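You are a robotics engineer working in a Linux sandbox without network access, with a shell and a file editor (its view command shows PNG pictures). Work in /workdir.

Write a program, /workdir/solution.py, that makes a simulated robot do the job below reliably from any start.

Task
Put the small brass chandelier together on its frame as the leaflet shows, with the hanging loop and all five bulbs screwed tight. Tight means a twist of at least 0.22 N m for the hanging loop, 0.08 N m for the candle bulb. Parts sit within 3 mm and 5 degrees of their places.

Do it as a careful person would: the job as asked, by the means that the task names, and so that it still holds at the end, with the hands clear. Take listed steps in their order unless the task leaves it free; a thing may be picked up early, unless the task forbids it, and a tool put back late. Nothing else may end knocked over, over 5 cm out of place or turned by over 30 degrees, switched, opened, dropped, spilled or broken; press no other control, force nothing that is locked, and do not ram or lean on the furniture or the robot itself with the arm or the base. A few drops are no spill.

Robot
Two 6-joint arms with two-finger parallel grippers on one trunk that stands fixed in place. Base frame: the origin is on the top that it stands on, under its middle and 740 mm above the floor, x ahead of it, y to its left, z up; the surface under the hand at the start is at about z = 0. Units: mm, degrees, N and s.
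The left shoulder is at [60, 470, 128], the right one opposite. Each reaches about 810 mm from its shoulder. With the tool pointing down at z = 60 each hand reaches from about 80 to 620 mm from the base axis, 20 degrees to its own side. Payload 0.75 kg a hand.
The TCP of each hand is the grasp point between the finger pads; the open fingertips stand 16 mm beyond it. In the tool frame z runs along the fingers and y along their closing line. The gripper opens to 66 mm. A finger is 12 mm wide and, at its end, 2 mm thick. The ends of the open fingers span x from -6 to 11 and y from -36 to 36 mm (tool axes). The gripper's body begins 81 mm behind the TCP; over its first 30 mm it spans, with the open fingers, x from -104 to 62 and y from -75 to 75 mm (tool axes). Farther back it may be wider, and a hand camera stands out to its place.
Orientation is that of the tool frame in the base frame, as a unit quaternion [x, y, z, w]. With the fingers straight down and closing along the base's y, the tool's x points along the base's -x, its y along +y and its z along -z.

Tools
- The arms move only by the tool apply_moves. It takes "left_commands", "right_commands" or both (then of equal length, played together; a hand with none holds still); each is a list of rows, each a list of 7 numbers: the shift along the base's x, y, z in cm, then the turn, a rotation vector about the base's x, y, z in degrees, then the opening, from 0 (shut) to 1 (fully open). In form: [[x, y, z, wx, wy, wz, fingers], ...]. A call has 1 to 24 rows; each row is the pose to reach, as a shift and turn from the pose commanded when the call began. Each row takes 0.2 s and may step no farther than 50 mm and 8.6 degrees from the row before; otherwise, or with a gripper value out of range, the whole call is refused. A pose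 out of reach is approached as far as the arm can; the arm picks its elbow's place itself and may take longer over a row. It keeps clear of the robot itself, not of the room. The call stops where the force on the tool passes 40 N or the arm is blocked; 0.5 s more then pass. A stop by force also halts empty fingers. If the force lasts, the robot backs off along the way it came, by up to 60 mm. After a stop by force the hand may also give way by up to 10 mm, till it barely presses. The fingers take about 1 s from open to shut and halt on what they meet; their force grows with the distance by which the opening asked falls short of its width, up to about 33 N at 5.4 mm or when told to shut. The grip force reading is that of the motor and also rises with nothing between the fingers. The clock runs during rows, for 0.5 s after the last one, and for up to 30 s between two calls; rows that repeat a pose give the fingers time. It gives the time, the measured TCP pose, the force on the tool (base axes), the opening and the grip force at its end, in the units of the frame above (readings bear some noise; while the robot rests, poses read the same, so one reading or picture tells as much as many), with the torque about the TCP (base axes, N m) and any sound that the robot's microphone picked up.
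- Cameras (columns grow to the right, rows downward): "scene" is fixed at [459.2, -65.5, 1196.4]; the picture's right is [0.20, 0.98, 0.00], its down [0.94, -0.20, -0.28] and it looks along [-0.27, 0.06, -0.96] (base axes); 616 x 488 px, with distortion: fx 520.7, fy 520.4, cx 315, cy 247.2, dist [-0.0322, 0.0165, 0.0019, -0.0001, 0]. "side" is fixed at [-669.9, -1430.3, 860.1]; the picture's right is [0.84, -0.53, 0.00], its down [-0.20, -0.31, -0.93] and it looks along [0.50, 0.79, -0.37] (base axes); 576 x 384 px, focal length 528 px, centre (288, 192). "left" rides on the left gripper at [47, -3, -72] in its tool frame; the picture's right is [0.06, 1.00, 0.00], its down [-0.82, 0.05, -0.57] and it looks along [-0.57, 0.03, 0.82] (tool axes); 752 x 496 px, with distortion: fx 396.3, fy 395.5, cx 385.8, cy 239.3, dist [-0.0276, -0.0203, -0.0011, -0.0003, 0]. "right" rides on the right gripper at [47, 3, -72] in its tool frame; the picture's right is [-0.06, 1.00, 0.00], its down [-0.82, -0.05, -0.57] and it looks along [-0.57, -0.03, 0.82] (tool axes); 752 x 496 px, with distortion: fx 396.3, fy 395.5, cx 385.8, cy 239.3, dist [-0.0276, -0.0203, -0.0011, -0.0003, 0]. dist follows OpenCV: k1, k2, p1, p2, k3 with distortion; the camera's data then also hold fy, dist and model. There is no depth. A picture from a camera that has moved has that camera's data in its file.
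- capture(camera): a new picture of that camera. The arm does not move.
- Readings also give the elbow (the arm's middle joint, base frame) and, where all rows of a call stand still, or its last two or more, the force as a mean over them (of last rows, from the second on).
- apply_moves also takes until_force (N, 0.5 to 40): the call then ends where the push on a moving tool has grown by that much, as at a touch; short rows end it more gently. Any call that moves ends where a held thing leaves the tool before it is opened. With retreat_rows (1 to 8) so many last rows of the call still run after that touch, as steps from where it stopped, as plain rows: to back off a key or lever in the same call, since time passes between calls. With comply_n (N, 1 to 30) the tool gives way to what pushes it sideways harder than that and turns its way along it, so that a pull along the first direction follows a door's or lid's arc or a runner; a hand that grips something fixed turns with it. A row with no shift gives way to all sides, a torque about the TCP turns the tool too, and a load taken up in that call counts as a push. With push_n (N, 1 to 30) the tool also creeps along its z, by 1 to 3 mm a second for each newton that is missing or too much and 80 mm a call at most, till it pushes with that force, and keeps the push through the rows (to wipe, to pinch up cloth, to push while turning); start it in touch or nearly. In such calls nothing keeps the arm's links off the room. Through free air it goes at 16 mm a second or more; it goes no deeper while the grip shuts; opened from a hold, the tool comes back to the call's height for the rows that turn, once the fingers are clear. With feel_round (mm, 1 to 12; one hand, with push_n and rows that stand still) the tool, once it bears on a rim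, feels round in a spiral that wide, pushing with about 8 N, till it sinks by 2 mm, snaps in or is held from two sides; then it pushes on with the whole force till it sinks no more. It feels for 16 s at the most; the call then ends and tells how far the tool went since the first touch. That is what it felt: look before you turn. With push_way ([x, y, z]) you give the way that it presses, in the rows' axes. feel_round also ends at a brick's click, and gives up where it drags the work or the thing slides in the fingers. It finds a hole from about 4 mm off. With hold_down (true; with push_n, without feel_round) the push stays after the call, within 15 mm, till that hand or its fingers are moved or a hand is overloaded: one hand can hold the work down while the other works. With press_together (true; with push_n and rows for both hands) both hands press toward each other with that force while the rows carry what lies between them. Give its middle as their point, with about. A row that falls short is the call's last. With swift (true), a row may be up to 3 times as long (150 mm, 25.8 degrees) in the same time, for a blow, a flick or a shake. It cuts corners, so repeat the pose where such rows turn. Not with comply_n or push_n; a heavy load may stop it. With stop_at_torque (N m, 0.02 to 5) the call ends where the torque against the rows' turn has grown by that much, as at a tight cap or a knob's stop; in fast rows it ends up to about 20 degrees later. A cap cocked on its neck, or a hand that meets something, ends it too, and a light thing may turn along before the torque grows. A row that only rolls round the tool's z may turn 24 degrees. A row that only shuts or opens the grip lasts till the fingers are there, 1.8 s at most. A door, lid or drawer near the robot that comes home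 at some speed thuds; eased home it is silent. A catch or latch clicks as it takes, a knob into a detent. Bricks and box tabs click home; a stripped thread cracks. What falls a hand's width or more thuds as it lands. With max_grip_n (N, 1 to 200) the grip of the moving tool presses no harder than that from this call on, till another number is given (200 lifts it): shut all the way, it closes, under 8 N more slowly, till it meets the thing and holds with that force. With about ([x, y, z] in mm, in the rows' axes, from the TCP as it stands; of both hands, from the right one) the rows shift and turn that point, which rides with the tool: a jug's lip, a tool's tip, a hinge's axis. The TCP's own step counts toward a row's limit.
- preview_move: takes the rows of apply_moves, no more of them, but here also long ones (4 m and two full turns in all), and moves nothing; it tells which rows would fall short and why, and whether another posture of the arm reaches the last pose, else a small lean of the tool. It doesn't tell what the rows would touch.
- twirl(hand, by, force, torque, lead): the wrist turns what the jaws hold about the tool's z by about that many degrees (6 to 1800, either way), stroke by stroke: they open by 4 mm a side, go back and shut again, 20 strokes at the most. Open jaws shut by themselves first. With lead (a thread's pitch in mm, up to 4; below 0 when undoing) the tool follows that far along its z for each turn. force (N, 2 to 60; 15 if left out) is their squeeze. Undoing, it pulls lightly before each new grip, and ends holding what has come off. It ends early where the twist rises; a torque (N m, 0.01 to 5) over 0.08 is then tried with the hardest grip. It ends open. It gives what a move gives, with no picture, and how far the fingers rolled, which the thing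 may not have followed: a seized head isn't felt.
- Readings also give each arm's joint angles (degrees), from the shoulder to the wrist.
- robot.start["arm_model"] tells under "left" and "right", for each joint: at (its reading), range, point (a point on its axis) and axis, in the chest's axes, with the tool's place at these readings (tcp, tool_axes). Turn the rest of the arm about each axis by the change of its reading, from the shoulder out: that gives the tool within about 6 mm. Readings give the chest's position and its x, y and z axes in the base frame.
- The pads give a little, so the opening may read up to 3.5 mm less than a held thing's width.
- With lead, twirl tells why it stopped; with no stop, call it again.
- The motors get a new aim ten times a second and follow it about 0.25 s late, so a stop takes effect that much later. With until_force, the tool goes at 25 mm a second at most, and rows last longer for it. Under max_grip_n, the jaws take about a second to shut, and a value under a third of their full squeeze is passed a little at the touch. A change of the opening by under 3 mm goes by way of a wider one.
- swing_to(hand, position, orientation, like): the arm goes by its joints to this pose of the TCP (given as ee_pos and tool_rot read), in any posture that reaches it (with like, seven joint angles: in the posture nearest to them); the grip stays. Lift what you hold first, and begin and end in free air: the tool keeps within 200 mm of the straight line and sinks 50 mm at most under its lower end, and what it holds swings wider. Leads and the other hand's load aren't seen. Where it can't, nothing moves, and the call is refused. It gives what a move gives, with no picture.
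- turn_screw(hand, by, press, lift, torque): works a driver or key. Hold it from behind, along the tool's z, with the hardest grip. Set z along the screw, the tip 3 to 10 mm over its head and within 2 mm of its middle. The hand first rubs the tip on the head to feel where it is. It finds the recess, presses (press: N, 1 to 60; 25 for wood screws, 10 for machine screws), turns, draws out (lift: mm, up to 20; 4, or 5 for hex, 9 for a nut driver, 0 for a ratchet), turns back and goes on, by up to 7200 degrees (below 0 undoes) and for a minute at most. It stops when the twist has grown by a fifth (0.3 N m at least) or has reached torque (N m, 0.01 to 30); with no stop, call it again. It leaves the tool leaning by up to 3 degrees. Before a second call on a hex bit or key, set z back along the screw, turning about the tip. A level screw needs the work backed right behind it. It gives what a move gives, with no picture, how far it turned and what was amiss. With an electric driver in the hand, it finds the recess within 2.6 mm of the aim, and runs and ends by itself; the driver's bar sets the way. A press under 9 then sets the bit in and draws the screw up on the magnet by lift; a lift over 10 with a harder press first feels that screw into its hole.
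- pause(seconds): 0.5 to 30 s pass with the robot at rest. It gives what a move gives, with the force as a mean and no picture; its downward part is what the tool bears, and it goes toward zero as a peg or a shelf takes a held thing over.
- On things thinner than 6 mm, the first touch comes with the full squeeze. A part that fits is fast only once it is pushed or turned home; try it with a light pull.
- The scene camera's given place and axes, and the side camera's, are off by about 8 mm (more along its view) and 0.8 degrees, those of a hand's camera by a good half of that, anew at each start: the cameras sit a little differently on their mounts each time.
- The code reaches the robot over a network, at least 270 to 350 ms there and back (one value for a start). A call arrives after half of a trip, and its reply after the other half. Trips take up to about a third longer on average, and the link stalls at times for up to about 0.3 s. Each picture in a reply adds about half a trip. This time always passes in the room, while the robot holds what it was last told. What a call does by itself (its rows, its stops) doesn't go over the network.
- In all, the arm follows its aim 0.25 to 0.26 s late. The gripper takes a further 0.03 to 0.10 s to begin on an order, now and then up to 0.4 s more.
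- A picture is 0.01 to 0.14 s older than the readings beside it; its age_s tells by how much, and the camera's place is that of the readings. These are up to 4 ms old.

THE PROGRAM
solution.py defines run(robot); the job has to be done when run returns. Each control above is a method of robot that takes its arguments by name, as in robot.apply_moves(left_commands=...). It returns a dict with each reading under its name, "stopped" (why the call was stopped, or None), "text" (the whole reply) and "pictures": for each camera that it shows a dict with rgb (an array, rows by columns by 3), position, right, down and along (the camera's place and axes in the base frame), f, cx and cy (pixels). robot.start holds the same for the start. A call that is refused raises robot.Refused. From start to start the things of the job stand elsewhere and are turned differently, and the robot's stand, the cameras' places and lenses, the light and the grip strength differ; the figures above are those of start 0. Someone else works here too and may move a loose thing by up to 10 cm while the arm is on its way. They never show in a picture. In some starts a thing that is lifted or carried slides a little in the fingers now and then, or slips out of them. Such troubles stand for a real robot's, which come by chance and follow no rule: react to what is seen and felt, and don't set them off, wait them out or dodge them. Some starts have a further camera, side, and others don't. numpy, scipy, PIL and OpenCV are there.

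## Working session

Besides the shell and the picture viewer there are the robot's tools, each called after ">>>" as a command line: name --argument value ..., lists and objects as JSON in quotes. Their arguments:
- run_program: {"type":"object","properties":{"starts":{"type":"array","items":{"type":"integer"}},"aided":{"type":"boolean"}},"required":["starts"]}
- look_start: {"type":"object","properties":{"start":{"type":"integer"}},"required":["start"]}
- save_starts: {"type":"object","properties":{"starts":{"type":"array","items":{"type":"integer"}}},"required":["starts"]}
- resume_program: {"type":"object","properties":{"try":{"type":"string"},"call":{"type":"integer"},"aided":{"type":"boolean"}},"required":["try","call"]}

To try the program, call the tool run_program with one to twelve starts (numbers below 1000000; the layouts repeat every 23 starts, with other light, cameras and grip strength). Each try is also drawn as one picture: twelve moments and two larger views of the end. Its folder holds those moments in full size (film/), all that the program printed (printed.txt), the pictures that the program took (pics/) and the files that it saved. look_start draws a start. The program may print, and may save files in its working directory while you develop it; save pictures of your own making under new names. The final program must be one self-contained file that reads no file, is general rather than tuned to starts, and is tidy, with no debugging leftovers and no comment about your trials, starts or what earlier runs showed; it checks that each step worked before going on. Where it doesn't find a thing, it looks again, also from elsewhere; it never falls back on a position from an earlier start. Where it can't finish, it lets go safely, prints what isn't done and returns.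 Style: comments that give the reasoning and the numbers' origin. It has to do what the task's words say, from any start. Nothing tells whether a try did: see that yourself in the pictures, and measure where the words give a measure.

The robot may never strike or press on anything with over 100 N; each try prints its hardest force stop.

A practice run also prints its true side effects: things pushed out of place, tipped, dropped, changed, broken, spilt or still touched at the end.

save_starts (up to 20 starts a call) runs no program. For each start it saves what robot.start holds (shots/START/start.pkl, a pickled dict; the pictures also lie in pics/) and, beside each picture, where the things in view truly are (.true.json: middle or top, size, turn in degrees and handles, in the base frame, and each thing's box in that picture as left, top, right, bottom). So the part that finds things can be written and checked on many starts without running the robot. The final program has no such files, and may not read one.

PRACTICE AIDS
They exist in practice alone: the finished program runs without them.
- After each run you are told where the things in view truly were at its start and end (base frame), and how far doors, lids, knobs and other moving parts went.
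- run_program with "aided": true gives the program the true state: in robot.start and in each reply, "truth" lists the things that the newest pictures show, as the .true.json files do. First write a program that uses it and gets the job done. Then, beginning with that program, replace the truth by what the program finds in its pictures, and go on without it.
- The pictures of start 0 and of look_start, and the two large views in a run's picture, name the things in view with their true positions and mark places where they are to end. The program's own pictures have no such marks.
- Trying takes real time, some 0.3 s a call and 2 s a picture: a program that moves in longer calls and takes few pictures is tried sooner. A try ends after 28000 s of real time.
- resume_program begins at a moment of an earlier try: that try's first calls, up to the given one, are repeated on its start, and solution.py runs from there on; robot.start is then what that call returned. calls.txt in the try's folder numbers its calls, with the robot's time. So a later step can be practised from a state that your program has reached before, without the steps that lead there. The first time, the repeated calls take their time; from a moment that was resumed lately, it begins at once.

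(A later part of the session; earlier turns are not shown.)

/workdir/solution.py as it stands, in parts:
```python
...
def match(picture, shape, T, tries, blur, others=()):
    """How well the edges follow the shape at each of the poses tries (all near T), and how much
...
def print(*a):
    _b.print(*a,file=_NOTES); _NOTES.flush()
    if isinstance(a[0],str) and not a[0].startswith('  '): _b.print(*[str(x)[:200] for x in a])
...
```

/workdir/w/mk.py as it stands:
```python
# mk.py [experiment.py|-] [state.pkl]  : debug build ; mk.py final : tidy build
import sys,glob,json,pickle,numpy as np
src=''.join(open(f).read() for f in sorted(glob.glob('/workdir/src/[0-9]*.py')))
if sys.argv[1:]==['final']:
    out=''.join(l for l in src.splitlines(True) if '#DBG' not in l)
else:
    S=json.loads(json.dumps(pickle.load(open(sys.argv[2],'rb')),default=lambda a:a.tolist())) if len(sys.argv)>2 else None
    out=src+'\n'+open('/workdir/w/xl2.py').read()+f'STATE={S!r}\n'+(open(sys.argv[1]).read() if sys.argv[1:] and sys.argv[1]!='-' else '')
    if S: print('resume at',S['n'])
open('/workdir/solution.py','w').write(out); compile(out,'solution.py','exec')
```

```bash
cd /workdir; cat src/80_hands.py
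```

```text
# ---------------------------------------------------------- handling a part

YAWS = np.arange(-180, 180, 7.5)
# How a part is gripped: at which height over its foot, how far along the fingers, how wide it is
# there, with what force, the hand's best pitch, and the yaws and pitches to choose from. At 45
# degrees the hand's camera looks level and sees the part's foot well; from higher up it sees a
# part's rim as an ellipse, which tells its tilt. The loop is held by the flat sides of its ring. As the
# fingers meet at their ends first, they reach through to its far side, above its foot; they hide
# the foot if the pitch is under 30 degrees.
Grip = namedtuple("Grip", "height depth width force pitch yaws pitches")
PITCHES = span(65, 5.0)
GRIPS = {"column": Grip(28, 6, 45, 200, 45, YAWS, PITCHES), "crown": Grip(18, 6, 51, 200, 35, YAWS, PITCHES),
         "loop": Grip(42.5, -10, 6.6, 200, 45, (-180, 0), PITCHES[PITCHES >= 30]),
         "sleeve": Grip(40, 6, 24, 20, 30, YAWS, PITCHES), "bulb": Grip(46, 6, 34, 15, 20, YAWS, PITCHES)}
# A loop that lies is taken by its foot, at such pitches that the fingers pass the ring. Across its
# ring it swings easily, so that grip serves only to set it down elsewhere.
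BY_RING = Grip(34, 1, 36, 200, 45, (-90, 90), PITCHES[PITCHES >= 0])
BY_FOOT = Grip(8, 8, 25, 200, 70, (-90, 90), np.array([65.0, 70, 75, 80, 90, 100, 110, 120]))
# A crown that lies on its head has its rim 5 mm over the table, so only the fingers' ends can take it.
BY_RIM = GRIPS["crown"]._replace(height=14.5)
# How far a part may be tipped when it is set down. From 20 degrees the loop and the crown right
# themselves; a crown that lies on its head is first put on its side.
SET_DOWN_TILTS = {"bulb": [80], "column": [0, 85, 101], "crown": [0, 20, 55, 75, 87, 180], "loop": [0, 20, 101],
                  "sleeve": [0, 90]}
# How a part is screwed: the thread's lead, the hand's pitches to choose from, the grip, the twist
# that counts as tight, and the opening on the way back. The twist is twice the one asked for,
# since the joints' friction shows in its reading; the grip lets the fingers slip soon beyond it.
Thread = namedtuple("Thread", "lead pitches force twist opening")
THREADS = {"loop": Thread(1.5, (45, 50, 55), 26, 0.45, 66), "bulb": Thread(2.54, (0, 10, 20, 30, 45), 25, 0.25, 56)}
# A part is lifted clear of the table; a bulb has to go straight up till it is out of its 14 mm hole.
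LIFT, FIRST_LIFT = 50 * UP, 18 * UP
BEST_REACH = 310  # this far from its shoulder a hand can be turned most freely
FIRST_TURN, LAST_TURN = 60, 15  # to start a thread, and to try whether it is tight
# With the play of the part and of the pads, a part that is on reads up to 5 mm off its place's axis.
# One that has gone down beside its stem or socket pushes the hand farther aside.
MOST_OFF = 6.5


class Place:
    """Where a part goes: its pose when it is home, and the heights of its foot when it meets the
    stem or socket and when it will sink no farther without being turned."""

    def __init__(self, name, kind, seat, mouth, rest):
        self.name, self.kind, self.seat, self.mouth, self.rest = name, kind, seat, mouth, rest
        self.thread = THREADS.get(kind)
        self.thing, self.done, self.tried = None, False, []

    def at(self, z):
        return raised(self.seat, z - self.seat[2, 3])


def grip_for(thing):
    if thing.kind == "loop" and thing.T[2, 2] < 0.9:
        return BY_FOOT
    return BY_RIM if thing.kind == "crown" and thing.T[2, 2] < -0.9 else GRIPS[thing.kind]


def grip_on(how, yaw, pitch, shallower=0):
    """The tool's pose in the frame of the part that it grips."""
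    return pose([0, 0, how.height]) @ hand_pose(yaw, pitch) @ pose([-1, 0, -how.depth - shallower])


def open_for(width):
    return min(FULL_WIDTH, max(width, 24) + 22)


def raised(T, height):
    return pose([0, 0, height]) @ T


def drawn_back(tool, share=1.0):
    """The tool on its way from a grip: back along the fingers, and a little up."""
    return raised(tool, 15 * share) @ pose([0, 0, -55 * share])


def rate(room, tools, width):
    """How good each chain of tool poses (a list of arrays of poses) is: clear of things and of the
    joints' ends. Below 0 it can't be done."""
    q = room.arm.joints_for(np.stack(tools, -3))
    slack = np.minimum(q - JOINT_LOW, JOINT_HIGH - q).min((-1, -2))
    ok = (slack > 1) & (abs(np.diff(q, axis=-2)).max((-1, -2)) < 70)
    gap = np.full(ok.shape, -99.0)
    gap[ok] = room.clearance(q[ok].reshape(-1, 6), width, limit=14).reshape(-1, len(tools)).min(1)
    return np.where(gap > 2, gap + 0.3 * np.minimum(slack, 25), -99)


def lifted(tool, aside):
    """The tool's poses as it lifts a part: a little up, then aside, then up."""
    return [pose(shift) @ tool for shift in (FIRST_LIFT, FIRST_LIFT + aside, LIFT + aside)]


def rate_pick(room, tools, how, aside=0):
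    """As rate, for reaching in to these grips and lifting, or the other way round."""
    way = [drawn_back(tools), drawn_back(tools, 0.5), tools, *lifted(tools, aside)[1:]]
    return rate(room, way, open_for(how.width))


class Fitting:
    """The part that an arm holds, near its place. Heights are those of the part's foot."""

    def __init__(self, arm, place, yaw):
        self.arm, self.place, self.yaw = arm, place, yaw
        self.error = np.eye(4)  # of the arm at this very place, as the shift that the frame seems to have

    def tool(self, z, turn=0):
        return self.error @ self.place.at(z) @ spin(2, self.yaw - turn) @ inv(self.arm.held.in_hand)

    def foot(self):
        """How far the part is off its place's axis, and its height."""
        x, y, z = (inv(self.error @ self.place.at(0)) @ self.arm.tool @ self.arm.held.in_hand)[:3, 3]
        return np.hypot(x, y), z

    def height(self):
        return self.foot()[1]

    def tell(self, tag):  #DBG
        F = inv(self.error @ self.place.at(self.place.mouth)) @ self.arm.tool @ self.arm.held.in_hand; note("  ", tag, F[:3, 3], "tilt", F[:2, 2] * 57.3, "F", self.arm.force, "w", self.arm.width)  #DBG

    def go(self, z, turn=0, speed=5, touching=True):
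        self.arm.follow(self.arm.straight(self.tool(z, turn)), speed, touching)

    def hover(self):
        """Centres the part over the mouth, and tells whether that has worked. Friction makes the
        hand miss its height by up to 7 mm; a part that touches already is not drawn off again."""
        arm, mouth = self.arm, self.place.mouth
        self.go(mouth + 8, speed=10, touching=False)
        for _ in range(6):
            off, z = self.foot()
            upright = np.linalg.norm(between(arm.tool, self.tool(z))[3:]) < 1
            if (off < 0.8 and upright) or (off < 2.5 and z < mouth + 0.5):
                break
            arm.follow([arm.joints_for(self.tool(np.clip(z, mouth + 6, mouth + 9)))])
        self.tell("over")  #DBG
        return self.foot()[0] < 3

    def lower(self):
        """Lowers the part till it rests, and tells whether it has gone on."""
        place = self.place
        self.go(place.mouth - 8)
        self.tell("down")  #DBG
        if self.height() > place.mouth - 3:
            self.arm.feel_round()
            self.tell("felt")  #DBG
        if place.thread:
            return self.foot()[0] < MOST_OFF and self.start_thread()
        if self.height() < place.mouth - 3:
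            self.go(place.rest - 4, speed=10)
            self.tell("home")  #DBG
        # If it binds this far down, it slides home once it is let go.
        return self.foot()[0] < MOST_OFF and self.height() < min(place.rest + 15, place.mouth - 4)

    def start_thread(self):
        """Turned a little under light pressure, a part that has taken the thread resists a pull.
        The pull grows till it reads more than the joints' friction does."""
        arm, rest = self.arm, self.place.rest
        self.go(rest - 5)
        arm.follow(arm.joints_for(self.tool(rest - 5, np.linspace(0, FIRST_TURN, 15))), touching=True)
        low = self.height()
        self.tell("turned")  #DBG
        for pull in (10, 14, 18, 22) if low > rest - 7 else ():
            self.go(low + pull, FIRST_TURN)
            self.tell("pulled")  #DBG
            if self.height() > low + 4:
                break
            if arm.force[2] < -4:
                return True
        return False

    def comes_off(self):
        """Lifts the part for another try. One that stays down has caught its thread after all."""
        for z in (12, 22):
            self.go(self.place.mouth + z, speed=10)
        self.tell("lifted")  #DBG
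        return self.height() > self.place.mouth + 6 or not self.place.thread


class Hands(Search):
    """Picking a part up, putting it on and screwing it down."""

    # -- choosing a grip

    def rate_place(self, arm, place, in_hand, width):
        """Rates, for each of YAWS, putting on a part that is held so (in_hand may be an array of poses)."""
        def tool(z, turn=0):
            return place.at(z) @ spin(2, YAWS - turn) @ inv(in_hand)[..., None, :, :]

        turns = np.linspace(0, FIRST_TURN, 4) if place.thread else [0]
        chain = [tool(place.mouth + 25), tool(place.mouth), *[tool(place.rest, turn) for turn in turns]]
        chain += [drawn_back(chain[-1], 0.5), drawn_back(chain[-1])]
        return rate(self.room(arm), chain, open_for(width))

    def lift_way(self, thing):
        """How far a part has to go aside before it can go up past the frame's dishes; None if it is stuck."""
        others = cKDTree(np.vstack([put(T, shape.skin) for shape, T in [(FRAME, self.frame), *self.blockers(thing)]]))
        skin = put(thing.T, thing.shape.skin[::2])

        def gap(start, end):
            return min(5, others.query(skin + np.linspace(start, end, 8)[1:, None], distance_upper_bound=5)[0].min())

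        best, asides = (-np.inf, None), grid(span(70, 7), span(70, 7), [0])
        if thing.T[2, 2] < 0.9 and gap(FIRST_LIFT / 4, FIRST_LIFT) < 1.5:
            return None
        for aside in sorted(asides, key=np.linalg.norm):
            cost = np.linalg.norm(aside) / 30
            if 5 - cost <= best[0]:
                break
            up = gap(FIRST_LIFT + aside, LIFT + aside)
            if up - cost > best[0] and (thing.T[2, 2] > 0.9 or up > 1.5):
                if not aside.any() or gap(FIRST_LIFT, FIRST_LIFT + aside) > 1.5:
                    best = up - cost, aside
        return best[1]

    def ways(self, things):
        """Those of the parts that can be lifted, each with its pose and the way to grip it."""
        for thing in things:
            how, thing.aside = grip_for(thing), self.lift_way(thing)
            if thing.aside is None:
                continue
            yield thing, thing.T, how
            if thing.kind == "sleeve" and thing.T[2, 2] < 0.9:  # it goes on either way up
                yield thing, thing.T @ pose(thing.shape.middle) @ spin(0, 180) @ pose(-thing.shape.middle), how

    def rate_grips(self, arm, place, thing, T, how, pitches):
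        """Grips on a part at the pose T and their scores, by depth, pitch and yaw. A shallow grip is
        less firm, but keeps the fingertips off the table beside a part that lies, and off the arm's foot."""
        grips = np.array([grip_on(how, how.yaws, pitches[:, None], shallower) for shallower in (0, 5)])
        score = rate_pick(self.room(arm, thing), T @ grips, how, thing.aside) - np.array([0, 5])[:, None, None]
        for failed in place.tried:  # within some 25 degrees of a grip that came to nothing
            score -= 20 * (np.linalg.norm((T @ grips - failed)[..., :3, :] * [100, 100, 100, 1], axis=(-1, -2)) < 60)
        return grips, score

    def loose_on(self, place):
        """The parts that stand loose on this place."""
        return [thing for thing in self.loose(place.kind)
                if np.linalg.norm((thing.T - place.seat)[:2, 3]) < 10 and thing.T[2, 3] > place.seat[2, 3] - 5]

    def parts_for(self, place):
        return self.loose_on(place) or self.loose(place.kind)

    def choose_grip(self, place):
        """The arm, part, its pose and the grip with which it is best both picked up and put in this place."""
        best, ways = (-50, None), list(self.ways(self.parts_for(place)))
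        for arm in self.arms:
            placings = {}
            for thing, T, how in ways:
                if how.width not in placings:
                    # The hand has to get there even if the part swings a little between the fingers.
                    grips = grip_on(how, 0, how.pitches + [[-3], [3]])
                    placing = self.rate_place(arm, place, inv(grips), how.width).max(2).min(0)
                    placings[how.width] = placing - 0.15 * abs(how.pitches - how.pitch)
                placing = placings[how.width]
                if placing.max() > -50:
                    grips, score = self.rate_grips(arm, place, thing, T, how, how.pitches[placing > -50])
                    score = score + placing[placing > -50, None]
                    if score.max() > best[0]:
                        best = score.max(), (arm, thing, T, how, grips.reshape(-1, 4, 4)[score.argmax()])
        if best[1]: note("GRIP", place.name, best[1][0].hand, best[1][2][:3, 3], "up", best[1][2][2, 2], "pitch", angle_between(best[1][4][:3, 2], -UP) * -np.sign(best[1][4][2, 0]), "depth", put(inv(best[1][4]), np.array([[0, 0, best[1][3].height]]))[0, 2], "score", best[0])  #DBG
        return best[1]

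    def free_spots(self, arm, thing):
        """Three places, well apart, with most room for a part where the arm reaches best."""
        spots = grid(np.arange(60, 440, 30.0), span(420, 30), [thing.shape.size])
        spots = spots[abs(np.linalg.norm((spots - SHOULDER[arm.hand])[:, :2], axis=1) - BEST_REACH) < 60]
        space = self.room(arm).tree.query(spots)[0]
        for _ in range(3):
            spot = spots[space.argmax()]
            space = np.minimum(space, np.linalg.norm(spots - spot, axis=1))
            yield spot * [1, 1, 0]

    def choose_shift(self, place, things):
        """The same as choose_grip, and a pose to set the part down in where there is room: as upright
        as the hand can turn it, and across the arm's line."""
        best, ways = (-50, None, None), list(self.ways(things))
        for arm in self.arms:
            for thing, T, how in ways + [(thing, T, BY_RING) for thing, T, how in ways if how is GRIPS["loop"]]:
                pitches = np.r_[-how.pitches, how.pitches] if thing.kind == "loop" else span(180, 10.0)
                grips, score = self.rate_grips(arm, place, thing, T, how, pitches)
                best_yaw = (score > -50) & (score.argmax(2)[..., None] == np.arange(len(how.yaws)))
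                grips, score = grips[best_yaw], score[best_yaw]
                if not len(grips):
                    continue
                # The part is tipped about the fingers' closing line, which so stays level.
                rolls = spin(2, -np.degrees(np.arctan2(grips[:, 1, 1], grips[:, 0, 1])))
                tilts = np.unique(np.outer(SET_DOWN_TILTS[thing.kind], [-1, 1]) % 360)
                rests = tipped(thing.kind, tilts, FULL_TURN)[:, None] @ rolls
                for spot in self.free_spots(arm, thing):
                    goals, across = pose(spot) @ rests, unit(np.cross(SHOULDER[arm.hand] - spot, UP))
                    upright = goals[..., 2, 2]
                    merit = 60 * (1 + upright * abs(upright)) + 15 * abs(goals[..., :3, 2] @ across)
                    if thing.kind == "loop":  # the wrist reaches its ring best if that stands across, too
                        merit += 20 * abs(goals[..., :3, 0] @ across) * upright
                    total = score + rate_pick(self.room(arm, thing), goals @ grips, how)
                    total = np.where(total > -50, total + merit, -99)
                    i, j = np.unravel_index(total.argmax(), total.shape)
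                    if total[i, j] > best[0]:
                        best = total[i, j], (arm, thing, T, how, grips[j]), goals[i, j]
        if best[1]: note("SHIFT", best[1][0].hand, best[1][2][:3, 3], "up", best[1][2][2, 2], "pitch", angle_between(best[1][4][:3, 2], -UP) * -np.sign(best[1][4][2, 0]), "to", best[2][:3, 3], best[2][:3, 2], best[0])  #DBG
        return best[1:]

    # -- picking up

    def spot(self, arm, thing):
        """Measures a part anew from close by, and tells whether it is there."""
        picture, others = arm.picture(), [(FRAME, self.frame), *self.blockers(thing)]
        pivot = pose(self.middle(thing))
        tries = pivot @ poses(grid(span(6, 1.5), span(6, 1.5), span(4.5, 1.5), [0], [0], [0])) @ inv(pivot) @ thing.T
        starts = thing.T, tries[match(picture, thing.shape, thing.T, tries, 2.5, others)[0].argmax()]
        fit = max([Fit([picture], thing.shape, T, pivot, [4, 4, 2, 1, 1, 5], (8, 6, 4, 3, 3), others, guess=thing.T)
                   for T in starts], key=lambda fit: fit.hits)
        note(" spot", between(thing.T, fit.T), fit.seen, round(fit.share, 2), picture=picture, T=fit.T, thing=thing)  #DBG
        there = fit.share > 0.45 and fit.hits > 25
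        if there:
            thing.T = fit.T
        return there

    def measure_held(self, arm, picture):
        """Measures how the part sits in the fingers, and returns how far (mm and degrees together)
        it has slid along the pads, swung between them or rolled on them."""
        thing, tool = arm.held, picture.T @ inv(arm.lens(arm.error))
        guess = tool @ thing.in_hand
        x, _, z = -thing.in_hand[:3, 2]
        pivot = tool @ pose([1, 0, thing.how.depth]) @ spin(1, np.degrees(np.arctan2(x, z)))  # z down the part
        shifts = pivot @ poses(grid(span(8, 1), span(3, 0.75), span(8, 1), [0], [0], [0])) @ inv(pivot)

        def shifted(T):
            return shifts[match(picture, thing.shape, T, shifts @ T, 2.5)[0].argmax()] @ T

        def slide(fit):
            return between(np.eye(4), inv(pivot) @ fit.T @ inv(guess) @ pivot)[:5]

        def merit(fit):
            """A fit gains nothing by hiding its outline behind the fingers. One picture tells a swing
            only to some degrees, so it has to fit clearly better, and a small slide is the likelier."""
            cost = 0.06 * (fit not in unswung) + 0.006 * min(20, np.linalg.norm(slide(fit)))
            return fit.hits / max(fit.seen, unswung[0].seen, 1) - cost

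        unswung = [Fit([picture], thing.shape, T, pivot, [3, 1.5, 3, 0.3, 0.3, 3], (8, 6, 4, 3, 3))
                   for T in (guess, shifted(guess))]
        for most in (12, 60):
            swings = pivot @ spin(1, span(most, 4)) @ inv(pivot) @ guess
            swung = [Fit([picture], thing.shape, T, pivot, [3, 1.5, 3, 2.5, 2.5, 3], (14, 12, 10, 8, 6, 4, 3, 3))
                     for T in (*swings, *map(shifted, swings))]
            fit = max(unswung + swung, key=merit)
            if fit.share > 0.75:
                break
        note(" held", slide(fit), fit.seen, round(fit.share, 2), "est tilt", angle_between(fit.T[:3, 2], UP), picture=picture, T=fit.T, thing=thing)  #DBG
        if fit.share < 0.45:
            raise Trouble(f"the {thing.kind} does not sit in the fingers as it should")
        thing.T, thing.in_hand = fit.T, inv(tool) @ fit.T
        return np.linalg.norm(slide(fit))

    def reach_for(self, arm, thing, tool, width):
        """Takes the open fingers round a part; tool() gives their pose from what is known of the part.
        A loose one is looked at twice on the way, as someone may move it at any time."""
        self.park(self.other(arm))
        self.travel(arm, arm.joints_for(drawn_back(tool())))
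        arm.grip(width)
        if not self.spot(arm, thing) and not thing.place:
            raise Lost(thing)
        arm.follow(arm.straight(tool()), speed=15)
        there = self.spot(arm, thing) or thing.place
        if there:
            arm.settle(tool(), 1.2)
        if not there or np.linalg.norm(between(arm.tool, tool())[:3]) > 6:
            self.withdraw(arm)
            raise Trouble(f"the {arm.hand} hand does not get to the {thing.kind}") if there else Lost(thing)

    def withdraw(self, arm):
        arm.follow(arm.straight(drawn_back(arm.tool)), speed=15)

    def pick(self, place, arm, thing, T, how, grip):
        thing.T, thing.how, thing.grip = T, how, grip
        place.tried.append(T @ grip)
        self.reach_for(arm, thing, lambda: thing.T @ grip, open_for(how.width))
        arm.shut(how.force)
        note(" shut", arm.width, between(thing.T @ grip, arm.tool))  #DBG
        if not -4 < arm.width - how.width < 3:
            self.let_go(arm, how.width)
            raise Lost(thing)
        thing.in_hand, thing.spare_spot = inv(arm.tool) @ thing.T, thing.T
        arm.held = thing
        way = [arm.tool, *lifted(arm.tool, thing.aside)]
        arm.follow(np.vstack([arm.straight(end, start) for start, end in zip(way, way[1:])]), speed=15)
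        self.measure_held(arm, arm.picture())

    def let_go(self, arm, width):
        arm.held = None
        arm.relax()
        arm.grip(open_for(max(width, arm.width)))
        self.withdraw(arm)

    def set_down(self, arm):
        """Sets the held part on its spare spot. It may hang lower in the fingers than is known, so
        the hand goes down slowly and stops at a touch."""
        thing = arm.held
        tools = thing.spare_spot @ np.array([inv(thing.in_hand), thing.grip])
        tool = tools[0 if rate_pick(self.room(arm), tools, thing.how)[0] > 0 else 1]
        self.travel(arm, arm.joints_for(raised(tool, 55)))
        if not arm.follow(arm.straight(raised(tool, 20)), speed=4, until_force=12):
            arm.settle(raised(tool, 18), tries=3)
            arm.follow(arm.straight(raised(tool, -3)), speed=4, touching=True, until_force=12)
            if thing.kind == "bulb" and thing.spare_spot[2, 2] > 0.9 and between(tool, arm.tool)[2] > 4:
                arm.feel_round()  # its foot has met the rim of its hole
        note(" set down", between(tool, arm.tool), arm.force, arm.width)  #DBG
        thing.T = thing.spare_spot
        self.let_go(arm, thing.how.width)

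    # -- putting on

    def carry(self, arm, place):
        """Takes the held part over its place, turned so that the hand has most room."""
        thing = arm.held
        score = self.rate_place(arm, place, thing.in_hand, thing.how.width)
        if score.max() < 0:
            raise Trouble(f"the {arm.hand} hand can't bring the {thing.kind} to its place")
        fitting = Fitting(arm, place, YAWS[(np.roll(score, 1) + 10 * score + np.roll(score, -1)).argmax()])
        self.travel(arm, arm.joints_for(fitting.tool(place.mouth + 22)))
        return fitting

    def put_on(self, arm, place):
        """Takes the held part to its place, lowers it till it rests, starts its thread if it has one, and lets go."""
        thing, fitting = arm.held, self.carry(arm, place)
        for _ in range(5):
            picture = arm.picture()
            if self.measure_held(arm, picture) > 7:
                fitting = self.carry(arm, place)
                continue
            self.sight_frame(picture)
            fit = Fit([picture], FRAME, self.frame, place.at(place.mouth), [1, 1, 1, 0.3, 0.3, 0.3], (4, 3, 2),
                      self.blockers())
            fitting.error = fit.T @ inv(self.frame)
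            note(" local", between(place.seat, fitting.error @ place.seat), fit.seen, round(fit.share, 2), picture=picture, T=fit.T)  #DBG
            if fitting.hover() and fitting.lower() or not fitting.comes_off():
                thing.place, place.thing = place, thing
                thing.T = place.at(place.rest) @ spin(2, between(place.seat, thing.T)[5])
                return self.let_go(arm, thing.how.width)
        raise Trouble(f"the {thing.kind} does not go on")

    # -- screwing

    def choose_stroke(self, place):
        """The longest clockwise turn that an arm can give the part, that arm, and its hand's first yaw and pitch."""
        best = (0, None)
        for arm in sorted(self.arms, key=lambda arm: -abs(arm.q - self.parked(arm)).max()):
            room = self.room(arm, place.thing)
            for pitch in place.thread.pitches:
                grips = grip_on(GRIPS[place.kind], YAWS, pitch)
                low, high = place.seat @ grips, place.at(place.rest) @ grips
                free = rate(room, [low, np.roll(high, 1, 0)], FULL_WIDTH) > 7
                starts = np.flatnonzero(rate(room, [high, drawn_back(high, 0.5), drawn_back(high)], FULL_WIDTH) > 0)
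                for first in starts:
                    angle = 7.5 * np.argmin(np.r_[np.roll(free[::-1], first + 1), False])
                    # Another pitch or the other arm has to be clearly better.
                    if angle > best[0] + (0 if best[1] is arm and best[3] == pitch else 15):
                        best = (angle, arm, YAWS[first], pitch)
        if best[0] < 3 * LAST_TURN:
            raise Trouble(f"neither hand has room to turn the {place.kind}")
        note(" stroke", best[0], best[1].hand, *best[2:])  #DBG
        return best

    def screw(self, place):
        """Turns the part stroke by stroke till it is tight. Returns the arm that did it, or None."""
        thing, kind, thread, width = place.thing, place.kind, place.thread, GRIPS[place.kind].width
        angle, arm, first, pitch = self.choose_stroke(place)
        last = first - angle + LAST_TURN

        def tool(yaw):
            return place.at(np.clip(thing.T[2, 3], place.seat[2, 3], place.rest)) @ grip_on(GRIPS[kind], yaw, pitch)

        def sweep(start, end, **options):
            yaws = np.linspace(start, end, int(abs(end - start) / 4) + 2)[1:]
            return arm.follow(arm.joints_for(tool(yaws)), **options)

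        def yaw_of(T):
            """The yaw of a hand that closes along T's y."""
            x, y, _ = place.seat[:3, :3].T @ T[:3, 1]
            return (np.degrees(np.arctan2(-x, y)) - last + 20) % 360 + last - 20

        def tight(yaw):
            """Turns on in small steps. One high reading may be chance, so it takes two."""
            high = 0
            for turn in range(3, LAST_TURN + 1, 3):
                sweep(yaw, yaw - turn, touching=True)
                note("   try", turn, arm.moment * 100, arm.width, yaw_of(arm.tool) - yaw)  #DBG
                high += arm.moment[2] > thread.twist
                if high == 2:
                    return True

        # The fingers take the loop's ring by its flat sides; shutting, they turn it the last few degrees.
        yaw = min(first, (yaw_of(thing.T) - last) % 180 + last) if kind == "loop" else first
        self.reach_for(arm, thing, lambda: tool(yaw), thread.opening)
        turns, stops = (place.rest - place.seat[2, 3]) / thread.lead, 0
        for _ in range(int(1.6 * turns * 360 / (first - last)) + 6):
            arm.shut(thread.force)
            note("  shut", arm.width, between(tool(yaw), arm.tool), arm.moment * 100)  #DBG
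            if arm.width < width - 5:
                self.let_go(arm, width)
                raise Lost(thing)
            if arm.width > width + 3 and tight(yaw):  # the ring stands askew, and the fingers can't turn it
                break
            stopped = sweep(yaw, last, touching=True, stop_at_torque=0.6 * thread.twist)
            start, yaw = yaw, yaw_of(arm.tool)
            note("  swept", start, yaw, between(tool(yaw), arm.tool), arm.force, arm.moment * 100, arm.width)  #DBG
            # A stop goes by the twist beyond the friction, and is itself over the twist asked for.
            # Weak fingers slip soon after it; then four stops in a row will do.
            stops = stops + 1 if stopped else 0
            if (stopped or arm.moment[2] > 0.6 * thread.twist) and tight(yaw) or stops == 4:
                break
            thing.T = raised(thing.T, -thread.lead * (start - yaw) / 360)
            arm.relax()
            arm.grip(thread.opening)
            sweep(yaw_of(arm.tool), first)
            yaw = first
            arm.settle(tool(yaw), 2)
        else:
            self.let_go(arm, width)
            return None
        thing.T = place.seat @ spin(2, yaw_of(arm.tool))
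        self.let_go(arm, width)
        return arm
```

```bash
cd /workdir; grep -n -E "screw|stroke|STOP|DONE|twist|home" runs/047_start30002/notes.txt | cut -c1-170 | sed -n 1,70p
```

```text
28:78    home [   0.6   -0.  -116.9] tilt [0.1 0.3] F [-0.7  3.2  4.4] w 46.1 
30:82 DONE column [ 1.  -0.3 -0.9 -0.5  0.1 37.5] 
40:102    home [  0.4  -0.3 -34.4] tilt [-0.2  0.9] F [ 1.8 -1.1  1.8] w 48.6 
42:106 DONE crown [   1.     0.1    0.2    0.1   -0.5 -149.2] 
58:131  stroke 165.0 left 15.0 45 
86:  STOP 218 stopped in row 12 (left hand): the torque grew by the amount asked; the commanded pose is now the measured one
93:227 DONE hanging loop [ -0.7  -0.2   0.   -0.3   0.2 -75.3] 
103:246    home [  0.   -0.5 -58.4] tilt [0.2 0. ] F [-2.4 -3.6 10.6] w 22.9 
105:250 DONE sleeve 1 [ 0.1 -0.2 -0.1 -0.1 -0.2 90.3] 
115:266    home [  1.1   1.1 -59.2] tilt [-0.4 -0.4] F [-1.2  0.4  3.7] w 23.6 
117:270 DONE sleeve 2 [ 0.2 -0.7 -0.5  0.4  0.2 37.5] 
127:288    home [ -0.4  -0.6 -58.6] tilt [0.  0.4] F [-1.7  0.1  6.2] w 23.0 
129:292 DONE sleeve 3 [ -0.8  -0.7  -0.1   0.6   0.3 157.5] 
139:309    home [  0.    1.2 -58.7] tilt [-0.2 -0.4] F [-1.   5.5  9.9] w 23.6 
141:313 DONE sleeve 4 [   0.2   -0.1   -0.6    0.2    0.3 -127.7] 
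151:329    home [ -0.6  -0.9 -58.7] tilt [0.1 0.6] F [-6.2  5.4 15.8] w 23.5 
153:333 DONE sleeve 5 [  0.1  -0.   -0.1  -0.5  -0.1 179.7] 
165:358  stroke 165.0 left -30.0 10 
181:  STOP 411 stopped in row 15 (left hand): the torque grew by the amount asked; the commanded pose is now the measured one
186:418 DONE bulb 1 [   0.6   -0.4    1.2   -0.     0.1 -143.5] 
198:441  stroke 330.0 left 0.0 0 
208:  STOP 477 stopped in row 10 (left hand): the torque grew by the amount asked; the commanded pose is now the measured one
214:485 DONE bulb 2 [ -0.1  -0.1  -0.4   0.   -0.1 -77.6] 
226:506  stroke 157.5 right 150.0 20 
248:560 DONE bulb 3 [ 0.6  0.1 -0.3  0.1 -0.  -1.1] 
260:581  stroke 330.0 right 60.0 0 
270:  STOP 623 stopped in row 10 (right hand): the torque grew by the amount asked; the commanded pose is now the measured one
277:632 DONE bulb 4 [ -0.5  -0.4   0.6  -0.2  -0.  -22.6] 
289:653  stroke 330.0 right -30.0 0 
299:  STOP 687 stopped in row 11 (right hand): the torque grew by the amount asked; the commanded pose is now the measured one
306:696 DONE bulb 5 [  -0.5    0.2   -0.7   -0.1    0.2 -117.7] 
```

```bash
cd /workdir; cat > /tmp/tw.py <<'E'
import sys,re,glob
for d in sorted(glob.glob(sys.argv[1])):
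    out=[];cur=[]
    for l in open(d+'/notes.txt'):
        m=re.match(r'\d+\s+try\s+\d+\s+\[([^\]]*)\]',l)
        if m: cur.append(float(m.group(1).split()[2]))
        if 'DONE' in l and ('bulb' in l or 'loop' in l):
            out.append(cur[-2:]);cur=[]
    print(d,out)
E
python3 /tmp/tw.py 'runs/047_*'; python3 w/mk.py final; wc -l solution.py; awk 'length>120' solution.py | wc -l; grep -n -E "DBG|note\(|pickle|open\(|truth" solution.py; sed -n 1,420p solution.py
```

```text
runs/047_start29996 [[53.0, 58.0], [31.0, 53.0], [41.0, 41.0], [56.0, 62.0], [45.0, 52.0], [28.0, 30.0]]
runs/047_start29997 [[53.0, 69.0], [33.0, 56.0], [40.0, 36.0], [36.0, 42.0], [26.0, 53.0], [37.0, 47.0]]
runs/047_start29998 [[47.0, 57.0], [33.0, 51.0], [38.0, 65.0], [39.0, 59.0], [52.0, 55.0], [34.0, 54.0]]
runs/047_start29999 [[54.0, 70.0], [29.0, 38.0], [47.0, 48.0], [42.0, 52.0], [34.0, 51.0], [30.0, 45.0]]
runs/047_start30000 [[50.0, 58.0], [40.0, 48.0], [38.0, 52.0], [42.0, 55.0], [36.0, 46.0], [37.0, 30.0]]
runs/047_start30002 [[54.0, 59.0], [34.0, 55.0], [30.0, 43.0], [38.0, 44.0], [32.0, 39.0], [22.0, 35.0]]
2056 solution.py
0
"""Puts the small brass chandelier together: column, crown and hanging loop on the frame's stem,
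then a sleeve and a bulb on each of its five sockets.

The frame is found first. As its shape is known, it also serves as the gauge by which the errors of
the arms' readings and of the hands' cameras are learnt. Each part is found by its outline, gripped
so that one hand can both pick it up and put it on, measured in the fingers, lowered by sight and
feel, screwed down if it has a thread, and looked at once more before the next step begins. A part
that has been moved or has slipped is sought again and picked up as it lies.
"""
import copy
import itertools
from collections import namedtuple

import numpy as np
import cv2
from scipy.optimize import least_squares
from scipy.sparse.csgraph import dijkstra
from scipy.spatial import ConvexHull, cKDTree
from scipy.spatial.transform import Rotation

HANDS = ("left", "right")
UP = np.array([0.0, 0.0, 1.0])


class Trouble(Exception):
    """A step did not work out."""


class Stuck(Trouble):
    """Trying the step again would not help."""


class Lost(Trouble):
    """A part is not where it was thought to be."""

    def __init__(self, thing):
        super().__init__(f"the {thing.kind} is not where it was")
        self.thing = thing


# ---------------------------------------------------------------- geometry
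# Lengths are in mm and angles in degrees. A pose is a 4 x 4 matrix.

def unit(v):
    return v / np.maximum(np.linalg.norm(v, axis=-1, keepdims=True), 1e-9)


def pose(at=(0, 0, 0), turn=(0, 0, 0)):
    """Pose from a place and a rotation vector."""
    T = np.eye(4)
    T[:3, :3] = cv2.Rodrigues(np.radians(np.asarray(turn, float)))[0]
    T[:3, 3] = at
    return T


def spin(axis, angle):
    """Turn about x, y or z (axis 0, 1, 2); an array of angles gives an array of poses."""
    angle = np.radians(angle)
    T = np.zeros(np.shape(angle) + (4, 4))
    i, j = (axis + 1) % 3, (axis + 2) % 3
    T[..., axis, axis] = T[..., 3, 3] = 1
    T[..., i, i] = T[..., j, j] = np.cos(angle)
    T[..., j, i] = np.sin(angle)
    T[..., i, j] = -np.sin(angle)
    return T


def inv(T):
    return np.linalg.inv(T)


def put(T, points):
    """Points given in the frame(s) T, in the outer frame."""
    return points @ np.swapaxes(T[..., :3, :3], -1, -2) + T[..., None, :3, 3]


def between(A, B):
    """Shift and rotation vector, in the outer axes, that take pose A to pose B."""
    turn = Rotation.from_matrix(B[:3, :3] @ A[:3, :3].T).as_rotvec(degrees=True)
    return np.r_[B[:3, 3] - A[:3, 3], turn]


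def moved(T, step):
    """The pose T after such a shift and turn."""
    out = pose(turn=step[3:]) @ T
    out[:3, 3] = T[:3, 3] + step[:3]
    return out


def angle_between(a, b):
    return np.degrees(np.arccos(np.clip(unit(a) @ unit(b), -1, 1)))


# -------------------------------------------------------------- kinematics
# Link lengths and joint ranges as robot.start["arm_model"] gives them.

SHOULDER = {"left": np.array([60.0, 470.0, 128.0]), "right": np.array([60.0, -470.0, 128.0])}
ELBOW = np.array([59.5, 0.0, 300.0])
FOREARM, TOOL = 300.0, 199.8
JOINT_AXES = (2, 1, 1, 2, 1, 2)
JOINT_STEPS = [pose(v) for v in ([0, 0, 0], ELBOW, [0, 0, FOREARM], [0, 0, 0], [0, 0, 0], [0, 0, TOOL])]
# The ranges less a few degrees. The elbow stays 12 degrees short of straight (11) and the wrist
# bent by 15, since small errors of the tool grow into large joint moves at those two places.
JOINT_LOW = np.array([-170, -98, 23, -170, 15, -170])
JOINT_HIGH = np.array([170, 67, 172, 170, 123, 170])
NO_ERROR = np.zeros(17)


def links(hand, q, error=NO_ERROR):
    """Poses at shoulder, elbow, wrist (three) and tool for joint angles q (..., 6).

    error: shift (3) and lean (2) of the arm's foot, then the zero error of each joint (6)."""
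    T = pose(SHOULDER[hand] + error[:3], [error[3], error[4], 0])
    out = []
    for j in range(6):
        T = T @ spin(JOINT_AXES[j], q[..., j] + error[5 + j]) @ JOINT_STEPS[j]
        out.append(T)
    return out


def forward(hand, q, error=NO_ERROR):
    return links(hand, q, error)[-1]


def inverse(hand, T, error=NO_ERROR):
    """Joint angles, elbow up, for tool poses T (..., 4, 4). Out of reach, the elbow is straight."""
    T = inv(pose(SHOULDER[hand] + error[:3], [error[3], error[4], 0])) @ T
    x, y, z = np.moveaxis(T[..., :3, 3] - TOOL * T[..., :3, 2], -1, 0)
    upper, crook = np.linalg.norm(ELBOW), np.arctan2(ELBOW[0], ELBOW[2])
    bend = np.arccos(np.clip((x * x + y * y + z * z - upper ** 2 - FOREARM ** 2) / (2 * upper * FOREARM), -1, 1))
    lift = np.arctan2(np.hypot(x, y), z) - np.arctan2(FOREARM * np.sin(bend), upper + FOREARM * np.cos(bend))
    q = np.degrees([np.arctan2(y, x), lift - crook, bend + crook])
    M = np.swapaxes(spin(2, q[0]) @ spin(1, q[1] + q[2]), -1, -2) @ T
    wrist = np.degrees([np.arctan2(M[..., 1, 2], M[..., 0, 2]), np.arccos(np.clip(M[..., 2, 2], -1, 1)),
                        np.arctan2(M[..., 2, 1], -M[..., 2, 0])])
    return np.stack([*q, *wrist], -1) - error[5:11]


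def read_joints(hand, reply):
    """The readings count the left arm's three roll joints the other way round."""
    q = np.delete(np.array(reply[hand + "_joint angles"], float), 2)
    return q * ([-1, 1, 1, -1, 1, -1] if hand == "left" else 1)


def read_pose(hand, reply):
    return pose(reply[hand + "_ee_pos"], Rotation.from_quat(reply[hand + "_tool_rot"]).as_rotvec(degrees=True))


# ------------------------------------------------------------------ shapes
# A shape is a list of pieces. Each piece gives its outline as seen from an eye (points, their
# tangents and outward normals), tells which points it hides, and has a skin of points for
# keeping the arms clear of it.

def along(path, step):
    """Points about step apart on a polyline, with its direction there."""
    path = np.asarray(path, float)
    run = np.r_[0, np.cumsum(np.linalg.norm(np.diff(path, axis=0), axis=1))]
    count = max(1, round(run[-1] / step))
    s = (np.arange(count) + 0.5) * run[-1] / count
    leg = np.searchsorted(run, s) - 1
    way = unit(path[leg + 1] - path[leg])
    return path[leg] + way * (s - run[leg])[:, None], way


def round_about(rz, phi):
    return np.c_[rz[:, 0] * np.cos(phi), rz[:, 0] * np.sin(phi), rz[:, 1]]


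class Lathe:
    """A turned piece. Its profile (radius, height) runs from the bottom round the outside to the
    top; rims are the corners of the profile that show as an edge even inside the outline."""

    def __init__(self, profile, rims=(), at=(0, 0, 0)):
        self.at = np.array(at, float)
        self.profile = p = np.array(profile, float)
        self.wall, self.slope = along(p, 1.0)
        way = unit(np.diff(p, axis=0))
        self.normals = np.c_[way[:, 1], -way[:, 0]]
        bulging = [i for i in range(1, len(p) - 1) if way[i] @ self.normals[i - 1] < 0 or i in rims]
        self.corner, self.phi = np.vstack([[(i, a) for a in np.arange(0, 2 * np.pi, 1 / p[i, 0])] for i in bulging]).T
        self.corner = self.corner.astype(int)
        self.rim = np.isin(self.corner, rims)
        rings = [(r, z, a) for r, z in along(p, 3.0)[0] for a in np.arange(0, 2 * np.pi, 3 / max(r, 1))]
        self.skin = round_about(np.array(rings), np.array(rings)[:, 2]) + self.at

    def outline(self, eye):
        x, y, height = eye - self.at
        far, side = np.hypot(x, y), np.arctan2(y, x)
        # On the wall: the two lines where the line of sight grazes it.
        normal = np.c_[self.slope[:, 1], -self.slope[:, 0]]
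        cos = (normal * (self.wall - [0, height])).sum(1) / np.maximum(normal[:, 0] * far, 1e-9)
        k = np.flatnonzero(abs(cos) < 1)
        phi = side + np.r_[np.arccos(cos[k]), -np.arccos(cos[k])]
        k = np.r_[k, k]
        wall = [round_about(v[k], phi) for v in (self.wall, self.slope, normal)]
        # On a corner: where one of its two faces is turned to the eye, or on a rim both.
        at, below, above = self.profile[self.corner], self.normals[self.corner - 1], self.normals[self.corner]
        sight = np.c_[far * np.cos(self.phi), np.full(len(at), height)] - at
        faces = ((below * sight).sum(1) > 0).astype(int) + ((above * sight).sum(1) > 0)
        k = (faces == 1) | (self.rim & (faces == 2))
        phi = side + self.phi[k]
        ring = [round_about(at[k], phi), np.c_[-np.sin(phi), np.cos(phi), 0 * phi],
                round_about(unit(below + above)[k], phi)]
        out = np.concatenate([np.stack(wall, 1), np.stack(ring, 1)])
        out[:, 0] += self.at
        return out

    def hides(self, points, eye):
        r, z = self.profile[:self.profile[:, 1].argmax() + 1].T
        z = np.maximum.accumulate(z) + 1e-6 * np.arange(len(z))
        p, way = points - self.at, unit(eye - points) + 1e-9
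        # Only the stretch of each ray inside the piece's bounding cylinder is sampled.
        a, b = (way[:, :2] ** 2).sum(1), (p * way)[:, :2].sum(1)
        root = np.sqrt(np.maximum(b * b - a * ((p[:, :2] ** 2).sum(1) - r.max() ** 2), 0))
        ends = np.sort((z[[0, -1]] - p[:, 2:]) / way[:, 2:])
        first = np.max([(-b - root) / a, ends[:, 0], 0 * a + 0.5], 0)
        last = np.min([(-b + root) / a, ends[:, 1], np.linalg.norm(eye - points, axis=1)], 0)
        hidden = last > first
        t = first[hidden] + np.linspace(0.03, 0.999, 20)[:, None] * (last - first)[hidden]
        x, y, height = np.moveaxis(p[hidden] + t[..., None] * way[hidden], -1, 0)
        hidden[hidden] = (np.hypot(x, y) < np.interp(height, z, r)).any(0)
        return hidden


class Tube:
    """A bent rod."""

    def __init__(self, path, radius):
        self.radius = radius
        self.core, self.way = along(path, 1.0)
        self.beads = self.core[::max(2, int(radius))]
        self.skin = (self.beads[:, None] + radius * np.r_[np.eye(3), -np.eye(3)]).reshape(-1, 3)

    def outline(self, eye):
        normal = unit(np.cross(self.way, self.core - eye))
        return np.concatenate([np.stack([self.core + self.radius * n, self.way, n], 1) for n in (normal, -normal)])

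    def hides(self, points, eye):
        sight, beads = points - eye, self.beads - eye
        depth = unit(sight) @ beads.T
        miss = (beads ** 2).sum(1) - depth ** 2
        return ((miss < (0.9 * self.radius) ** 2) & (depth < np.linalg.norm(sight, axis=1)[:, None])).any(1)


class Block:
    """A convex solid, of which the edges along the given paths of corners show."""

    def __init__(self, corners, *paths):
        corners = np.array(corners, float)
        hull = ConvexHull(corners)
        self.planes = hull.equations
        self.core, self.way = np.concatenate([along(corners[list(path)], 1.0) for path in paths], axis=1)
        self.out = unit(self.core - corners.mean(0))
        self.skin = np.vstack([along([p, q], 5.0)[0] for a, b, c in corners[hull.simplices]
                               for p, q in np.linspace([a, a + 0.1], [b, c], int(np.linalg.norm([b - a, c - a]) / 6))])

    def outline(self, eye):
        return np.stack([self.core, self.way, self.out], 1)

    def hides(self, points, eye):
        start, end = (v @ self.planes[:, :3].T + self.planes[:, 3] for v in (points, eye))
        cut = start / (start - end + 1e-9)
        return np.where(start > end, cut, 0).max(1).clip(0) < np.where(start < end, cut, 1).min(1).clip(None, 1)


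class Shape:
    def __init__(self, *pieces):
        self.pieces = pieces
        self.skin = np.vstack([piece.skin for piece in pieces])
        self.middle = (self.skin.min(0) + self.skin.max(0)) / 2
        self.size = np.linalg.norm(self.skin - self.middle, axis=1).max()

    def hides(self, T, points, eye):
        """Which points, given in the outer frame, the shape at T hides from the eye."""
        points, eye = put(inv(T), points), put(inv(T), eye[None])[0]
        near = np.linalg.norm(np.cross(unit(points - eye), self.middle - eye), axis=1) < self.size + 2
        if near.any():
            near[near] = np.any([piece.hides(points[near], eye) for piece in self.pieces], 0)
        return near


# All sizes below were measured by fitting these outlines to pictures from many sides.
# The origin of each shape is the middle of its foot.
SOCKET_CIRCLE, SOCKET_TOP, CUP_TOP, STEM_TOP, HUB_TOP = 148.0, 151.5, 93.0, 201.9, 86.3
SOCKETS = [spin(2, 180 - 72 * k) @ pose([SOCKET_CIRCLE, 0, 0]) for k in range(5)]
BRANCH = [(30.5, 0, 77.1), (42.5, 0, 93), (52.3, 0, 96.2), (69.1, 0, 97.1), (74, 0, 89.6), (89.2, 0, 41),
          (105.5, 0, 28.7), (120.1, 0, 27.2), (137, 0, 36.5), (145.7, 0, 52.5), (148.9, 0, 77.4)]
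FRAME = Shape(
    Lathe([(0, 1.4), (44.2, 1.4), (44.2, 5.2), (0, 5.2)]),
    Lathe([(0, 16.2), (14.7, 20.3), (27.2, 30.6), (33.4, 41.8), (30.5, 53.3), (22.2, 59.4), (0, 59.4)]),
    Lathe([(0, 67.8), (30.7, 67.8), (30.7, 81.9), (21.5, HUB_TOP), (0, HUB_TOP)]),
    Lathe([(0, HUB_TOP), (4.9, HUB_TOP), (4.9, 199.3), (4.1, STEM_TOP), (0, STEM_TOP)]),
    *[piece for S in SOCKETS for piece in (
        Tube(put(S @ pose([-SOCKET_CIRCLE, 0, 0]), np.array(BRANCH)), 3.8),
        Lathe([(0, 77.1), (10.7, 77.1), (31.6, 81.5), (31.6, 82), (0, 82)], at=S[:3, 3]),
        Lathe([(0, 81.8), (6, 81.8), (10.8, 87.4), (14.1, 92), (0, 92)], rims=[3], at=S[:3, 3]),
        Lathe([(0, CUP_TOP), (9, CUP_TOP), (9, 149.5), (7.6, SOCKET_TOP), (0, SOCKET_TOP)], at=S[:3, 3]))])
RING = np.array([(15.45 * np.cos(a), 0, 33.9 + 15.45 * np.sin(a)) for a in np.linspace(0, 2 * np.pi, 41)])
SHAPES = {
    "column": Shape(Lathe([(0, 0), (19.9, 0), (19.6, 0.4), (16.6, 3.1), (14.5, 6), (13.8, 9), (14.4, 12.5),
                           (18.6, 16.5), (21.4, 21), (22.4, 25.5), (22.7, 29.5), (21.5, 34.5), (17.7, 43.5),
                           (13.8, 53.5), (11.7, 61.5), (10.2, 67.5), (9.7, 73.5), (10.6, 78.5), (12.9, 81.7),
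                           (5.4, 81.7), (5.4, 70), (0, 70)], rims=[18, 19])),
    "crown": Shape(Lathe([(0, 0), (6.2, 0), (13.8, 0), (12.1, 2.7), (11.9, 7.4), (14.7, 9.1), (19, 11.1), (24.9, 14),
                          (25.8, 16.3), (25.5, 19.7), (22.6, 21.5), (13.9, 23.4), (5.4, 23.7), (5.4, 12), (0, 12)],
                         rims=[1, 2, 4, 7, 12])),
    "loop": Shape(Lathe([(0, 0), (12.9, 0), (11.7, 6.5), (9.9, 13.2), (4.5, 20), (0, 20)], rims=[3]), Tube(RING, 3.3)),
    "sleeve": Shape(Lathe([(0, 0), (12.05, 0), (12.05, 57.4), (10, 57.4), (10, 45), (0, 45)], rims=[2, 3])),
    "bulb": Shape(Lathe([(0, 0), (2.5, 0), (6, 3.5), (6, 14), (9.1, 14), (11.1, 21), (12.3, 25), (15.3, 32), (16.8, 39),
                         (17.1, 46), (16.7, 54), (14.3, 63), (11.5, 71), (8, 79), (3, 87.7), (0, 87.7)])),
    # An A3 sheet that leans back on a stand, and the board in which the bulbs stand.
    "leaflet": Shape(Block([(-210, -96, 2), (210, -96, 2), (210, 55, 265), (-210, 55, 265), (-210, 96, 0),
                            (210, 96, 0)], (0, 1, 2, 3, 0))),
    "holder": Shape(Block([(x, y, z) for z in (0, 22) for x, y in ((-90, -57.5), (90, -57.5), (90, 57.5), (-90, 57.5))],
                          (0, 1, 2, 3, 0), (4, 5, 6, 7, 4))),
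}


# ------------------------------------------------------------------ vision
# Things are found and measured by laying their outlines over the edges in a picture. That needs
# no fixed colours or brightness, which differ from camera to camera.

# Corners of one finger (tool axes; y counts outward from its pad).
FINGER = np.array([(x, y, z) for z, xs, ys in ((17, (-3, 8), (0, 3)), (-30, (-23, 20), (3, 18)),
                                               (-52, (-33, 28), (4, 27)), (-66, (-26, 22), (4, 27)))
                   for x in xs for y in ys], float)


def camera_pose(shot):
    """The camera's pose as the robot gives it."""
    axes = np.array([shot["right"], shot["down"], shot["along"]], float).T
    return pose(shot["position"], Rotation.from_matrix(axes).as_rotvec(degrees=True))


def sample(image, pixels):
    at = pixels.astype(np.float32)
    return cv2.remap(image, at[..., 0], at[..., 1], cv2.INTER_LINEAR)


class Picture:
    def __init__(self, shot):
        self.given = self.T = camera_pose(shot)
        self.arm = None
        self.focal = np.array([shot["f"], shot.get("fy") or shot["f"]])
        self.centre = np.array([shot["cx"], shot["cy"]])
        self.dist = np.zeros(5) if shot.get("dist") is None else np.array(shot["dist"], float)
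        # The root evens out grain and contrast between light and shade. Colour differences are
        # weighted up, as they mark the edge of a thing better than its shading does.
        r, g, b = np.moveaxis(cv2.GaussianBlur(16 * np.sqrt(shot["rgb"] + np.float32(4)), (0, 0), 0.7), -1, 0)
        self.tones = np.dstack([(r + g + b) / 3, 2.5 * (r - g), 1.5 * (g - b)])
        self.free = np.pad(np.ones(np.array(r.shape) - 8, np.float32), 4)
        self.grains = {}

    def bare(self):
        """The same without its pixels."""
        out = copy.copy(self)
        out.tones = out.free = out.grains = None
        return out

    def twin(self):
        """The same, to blank more of it."""
        out = copy.copy(self)
        out.free, out.grains = self.free.copy(), {}
        return out

    @property
    def eye(self):
        return self.T[:3, 3]

    def project(self, points):
        T = self.T.astype(points.dtype)
        x, y, depth = (T[:3, :3].T @ (points.reshape(-1, 3) - T[:3, 3]).T).reshape(3, *points.shape[:-1])
        # The lens model folds back far outside the picture, so points out there are pinned.
        x, y = np.clip([x, y] / np.maximum(depth, 1e-3), -1.2, 1.2)
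        k1, k2, p1, p2, k3, fx, fy, cx, cy = map(float, [*self.dist, *self.focal, *self.centre])
        r2 = x * x + y * y
        scale = 1 + r2 * (k1 + r2 * (k2 + r2 * k3)) + 2 * (p1 * y + p2 * x)
        return np.stack([(x * scale + p2 * r2) * fx + cx, (y * scale + p1 * r2) * fy + cy], -1)

    def blank(self, points, margin):
        """Leaves out the part of the picture that a convex thing with these corners covers."""
        p = (points - self.eye) @ self.T[:3, :3]
        hull = cv2.convexHull((p[:, :2] / np.maximum(p[:, 2:], 2) * self.focal + self.centre).astype(np.int32))
        cv2.fillPoly(self.free, [hull], 0)
        cv2.polylines(self.free, [hull], True, 0, 2 * margin + 1)
        self.grains = {}

    def blank_balls(self, middles, radii):
        """The same for a set of balls."""
        x, y, depth = ((middles - self.eye) @ self.T[:3, :3]).T
        radii = np.broadcast_to(radii, depth.shape)
        ahead = 1.2 * depth > np.max([abs(x), abs(y), radii], 0)
        for pixel, radius in zip(self.project(middles[ahead]), (radii / depth)[ahead] * self.focal[0]):
            cv2.circle(self.free, (int(pixel[0]), int(pixel[1])), int(radius) + 2, 0, -1)

    def shows(self, points):
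        return sample(self.free, self.project(points).reshape(-1, points.shape[-2], 2)).reshape(points.shape[:-1]) > 0.9

    def grain(self, blur):
        """Edge direction at each pixel as (cos, sin) of twice its angle, near length 1 on a clear edge."""
        if blur not in self.grains:
            smooth = cv2.GaussianBlur(self.tones, (0, 0), 0.8)
            gx, gy = cv2.Sobel(smooth, -1, 1, 0) / 8, cv2.Sobel(smooth, -1, 0, 1) / 8
            field = np.dstack([(gx * gx - gy * gy).sum(2), 2 * (gx * gy).sum(2)])
            field *= (self.free / (np.linalg.norm(field, axis=2) + 16))[..., None]
            self.grains[blur] = cv2.GaussianBlur(field, (0, 0), blur)
        return self.grains[blur]

    def outline(self, shape, T, others=(), spacing=4):
        """Points of the shape's outline that nothing hides, at least spacing pixels apart, and their tangents."""
        eye = put(inv(T), self.eye[None])[0]
        lines = np.concatenate([piece.outline(eye) for piece in shape.pieces])
        sight = lines[:, 0] - eye
        run = np.cumsum(np.linalg.norm(np.cross(lines[:, 1], sight), axis=1) / (sight ** 2).sum(1)) * self.focal[0]
        lines = lines[np.diff(run // spacing, prepend=0) > 0] @ T[:3, :3].T
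        lines[:, 0] += T[:3, 3]
        for other, U in [(shape, T), *others]:
            lines = lines[~other.hides(U, lines[:, 0] + 0.4 * lines[:, 2], self.eye)]
        return lines[:, 0], lines[:, 1]
```

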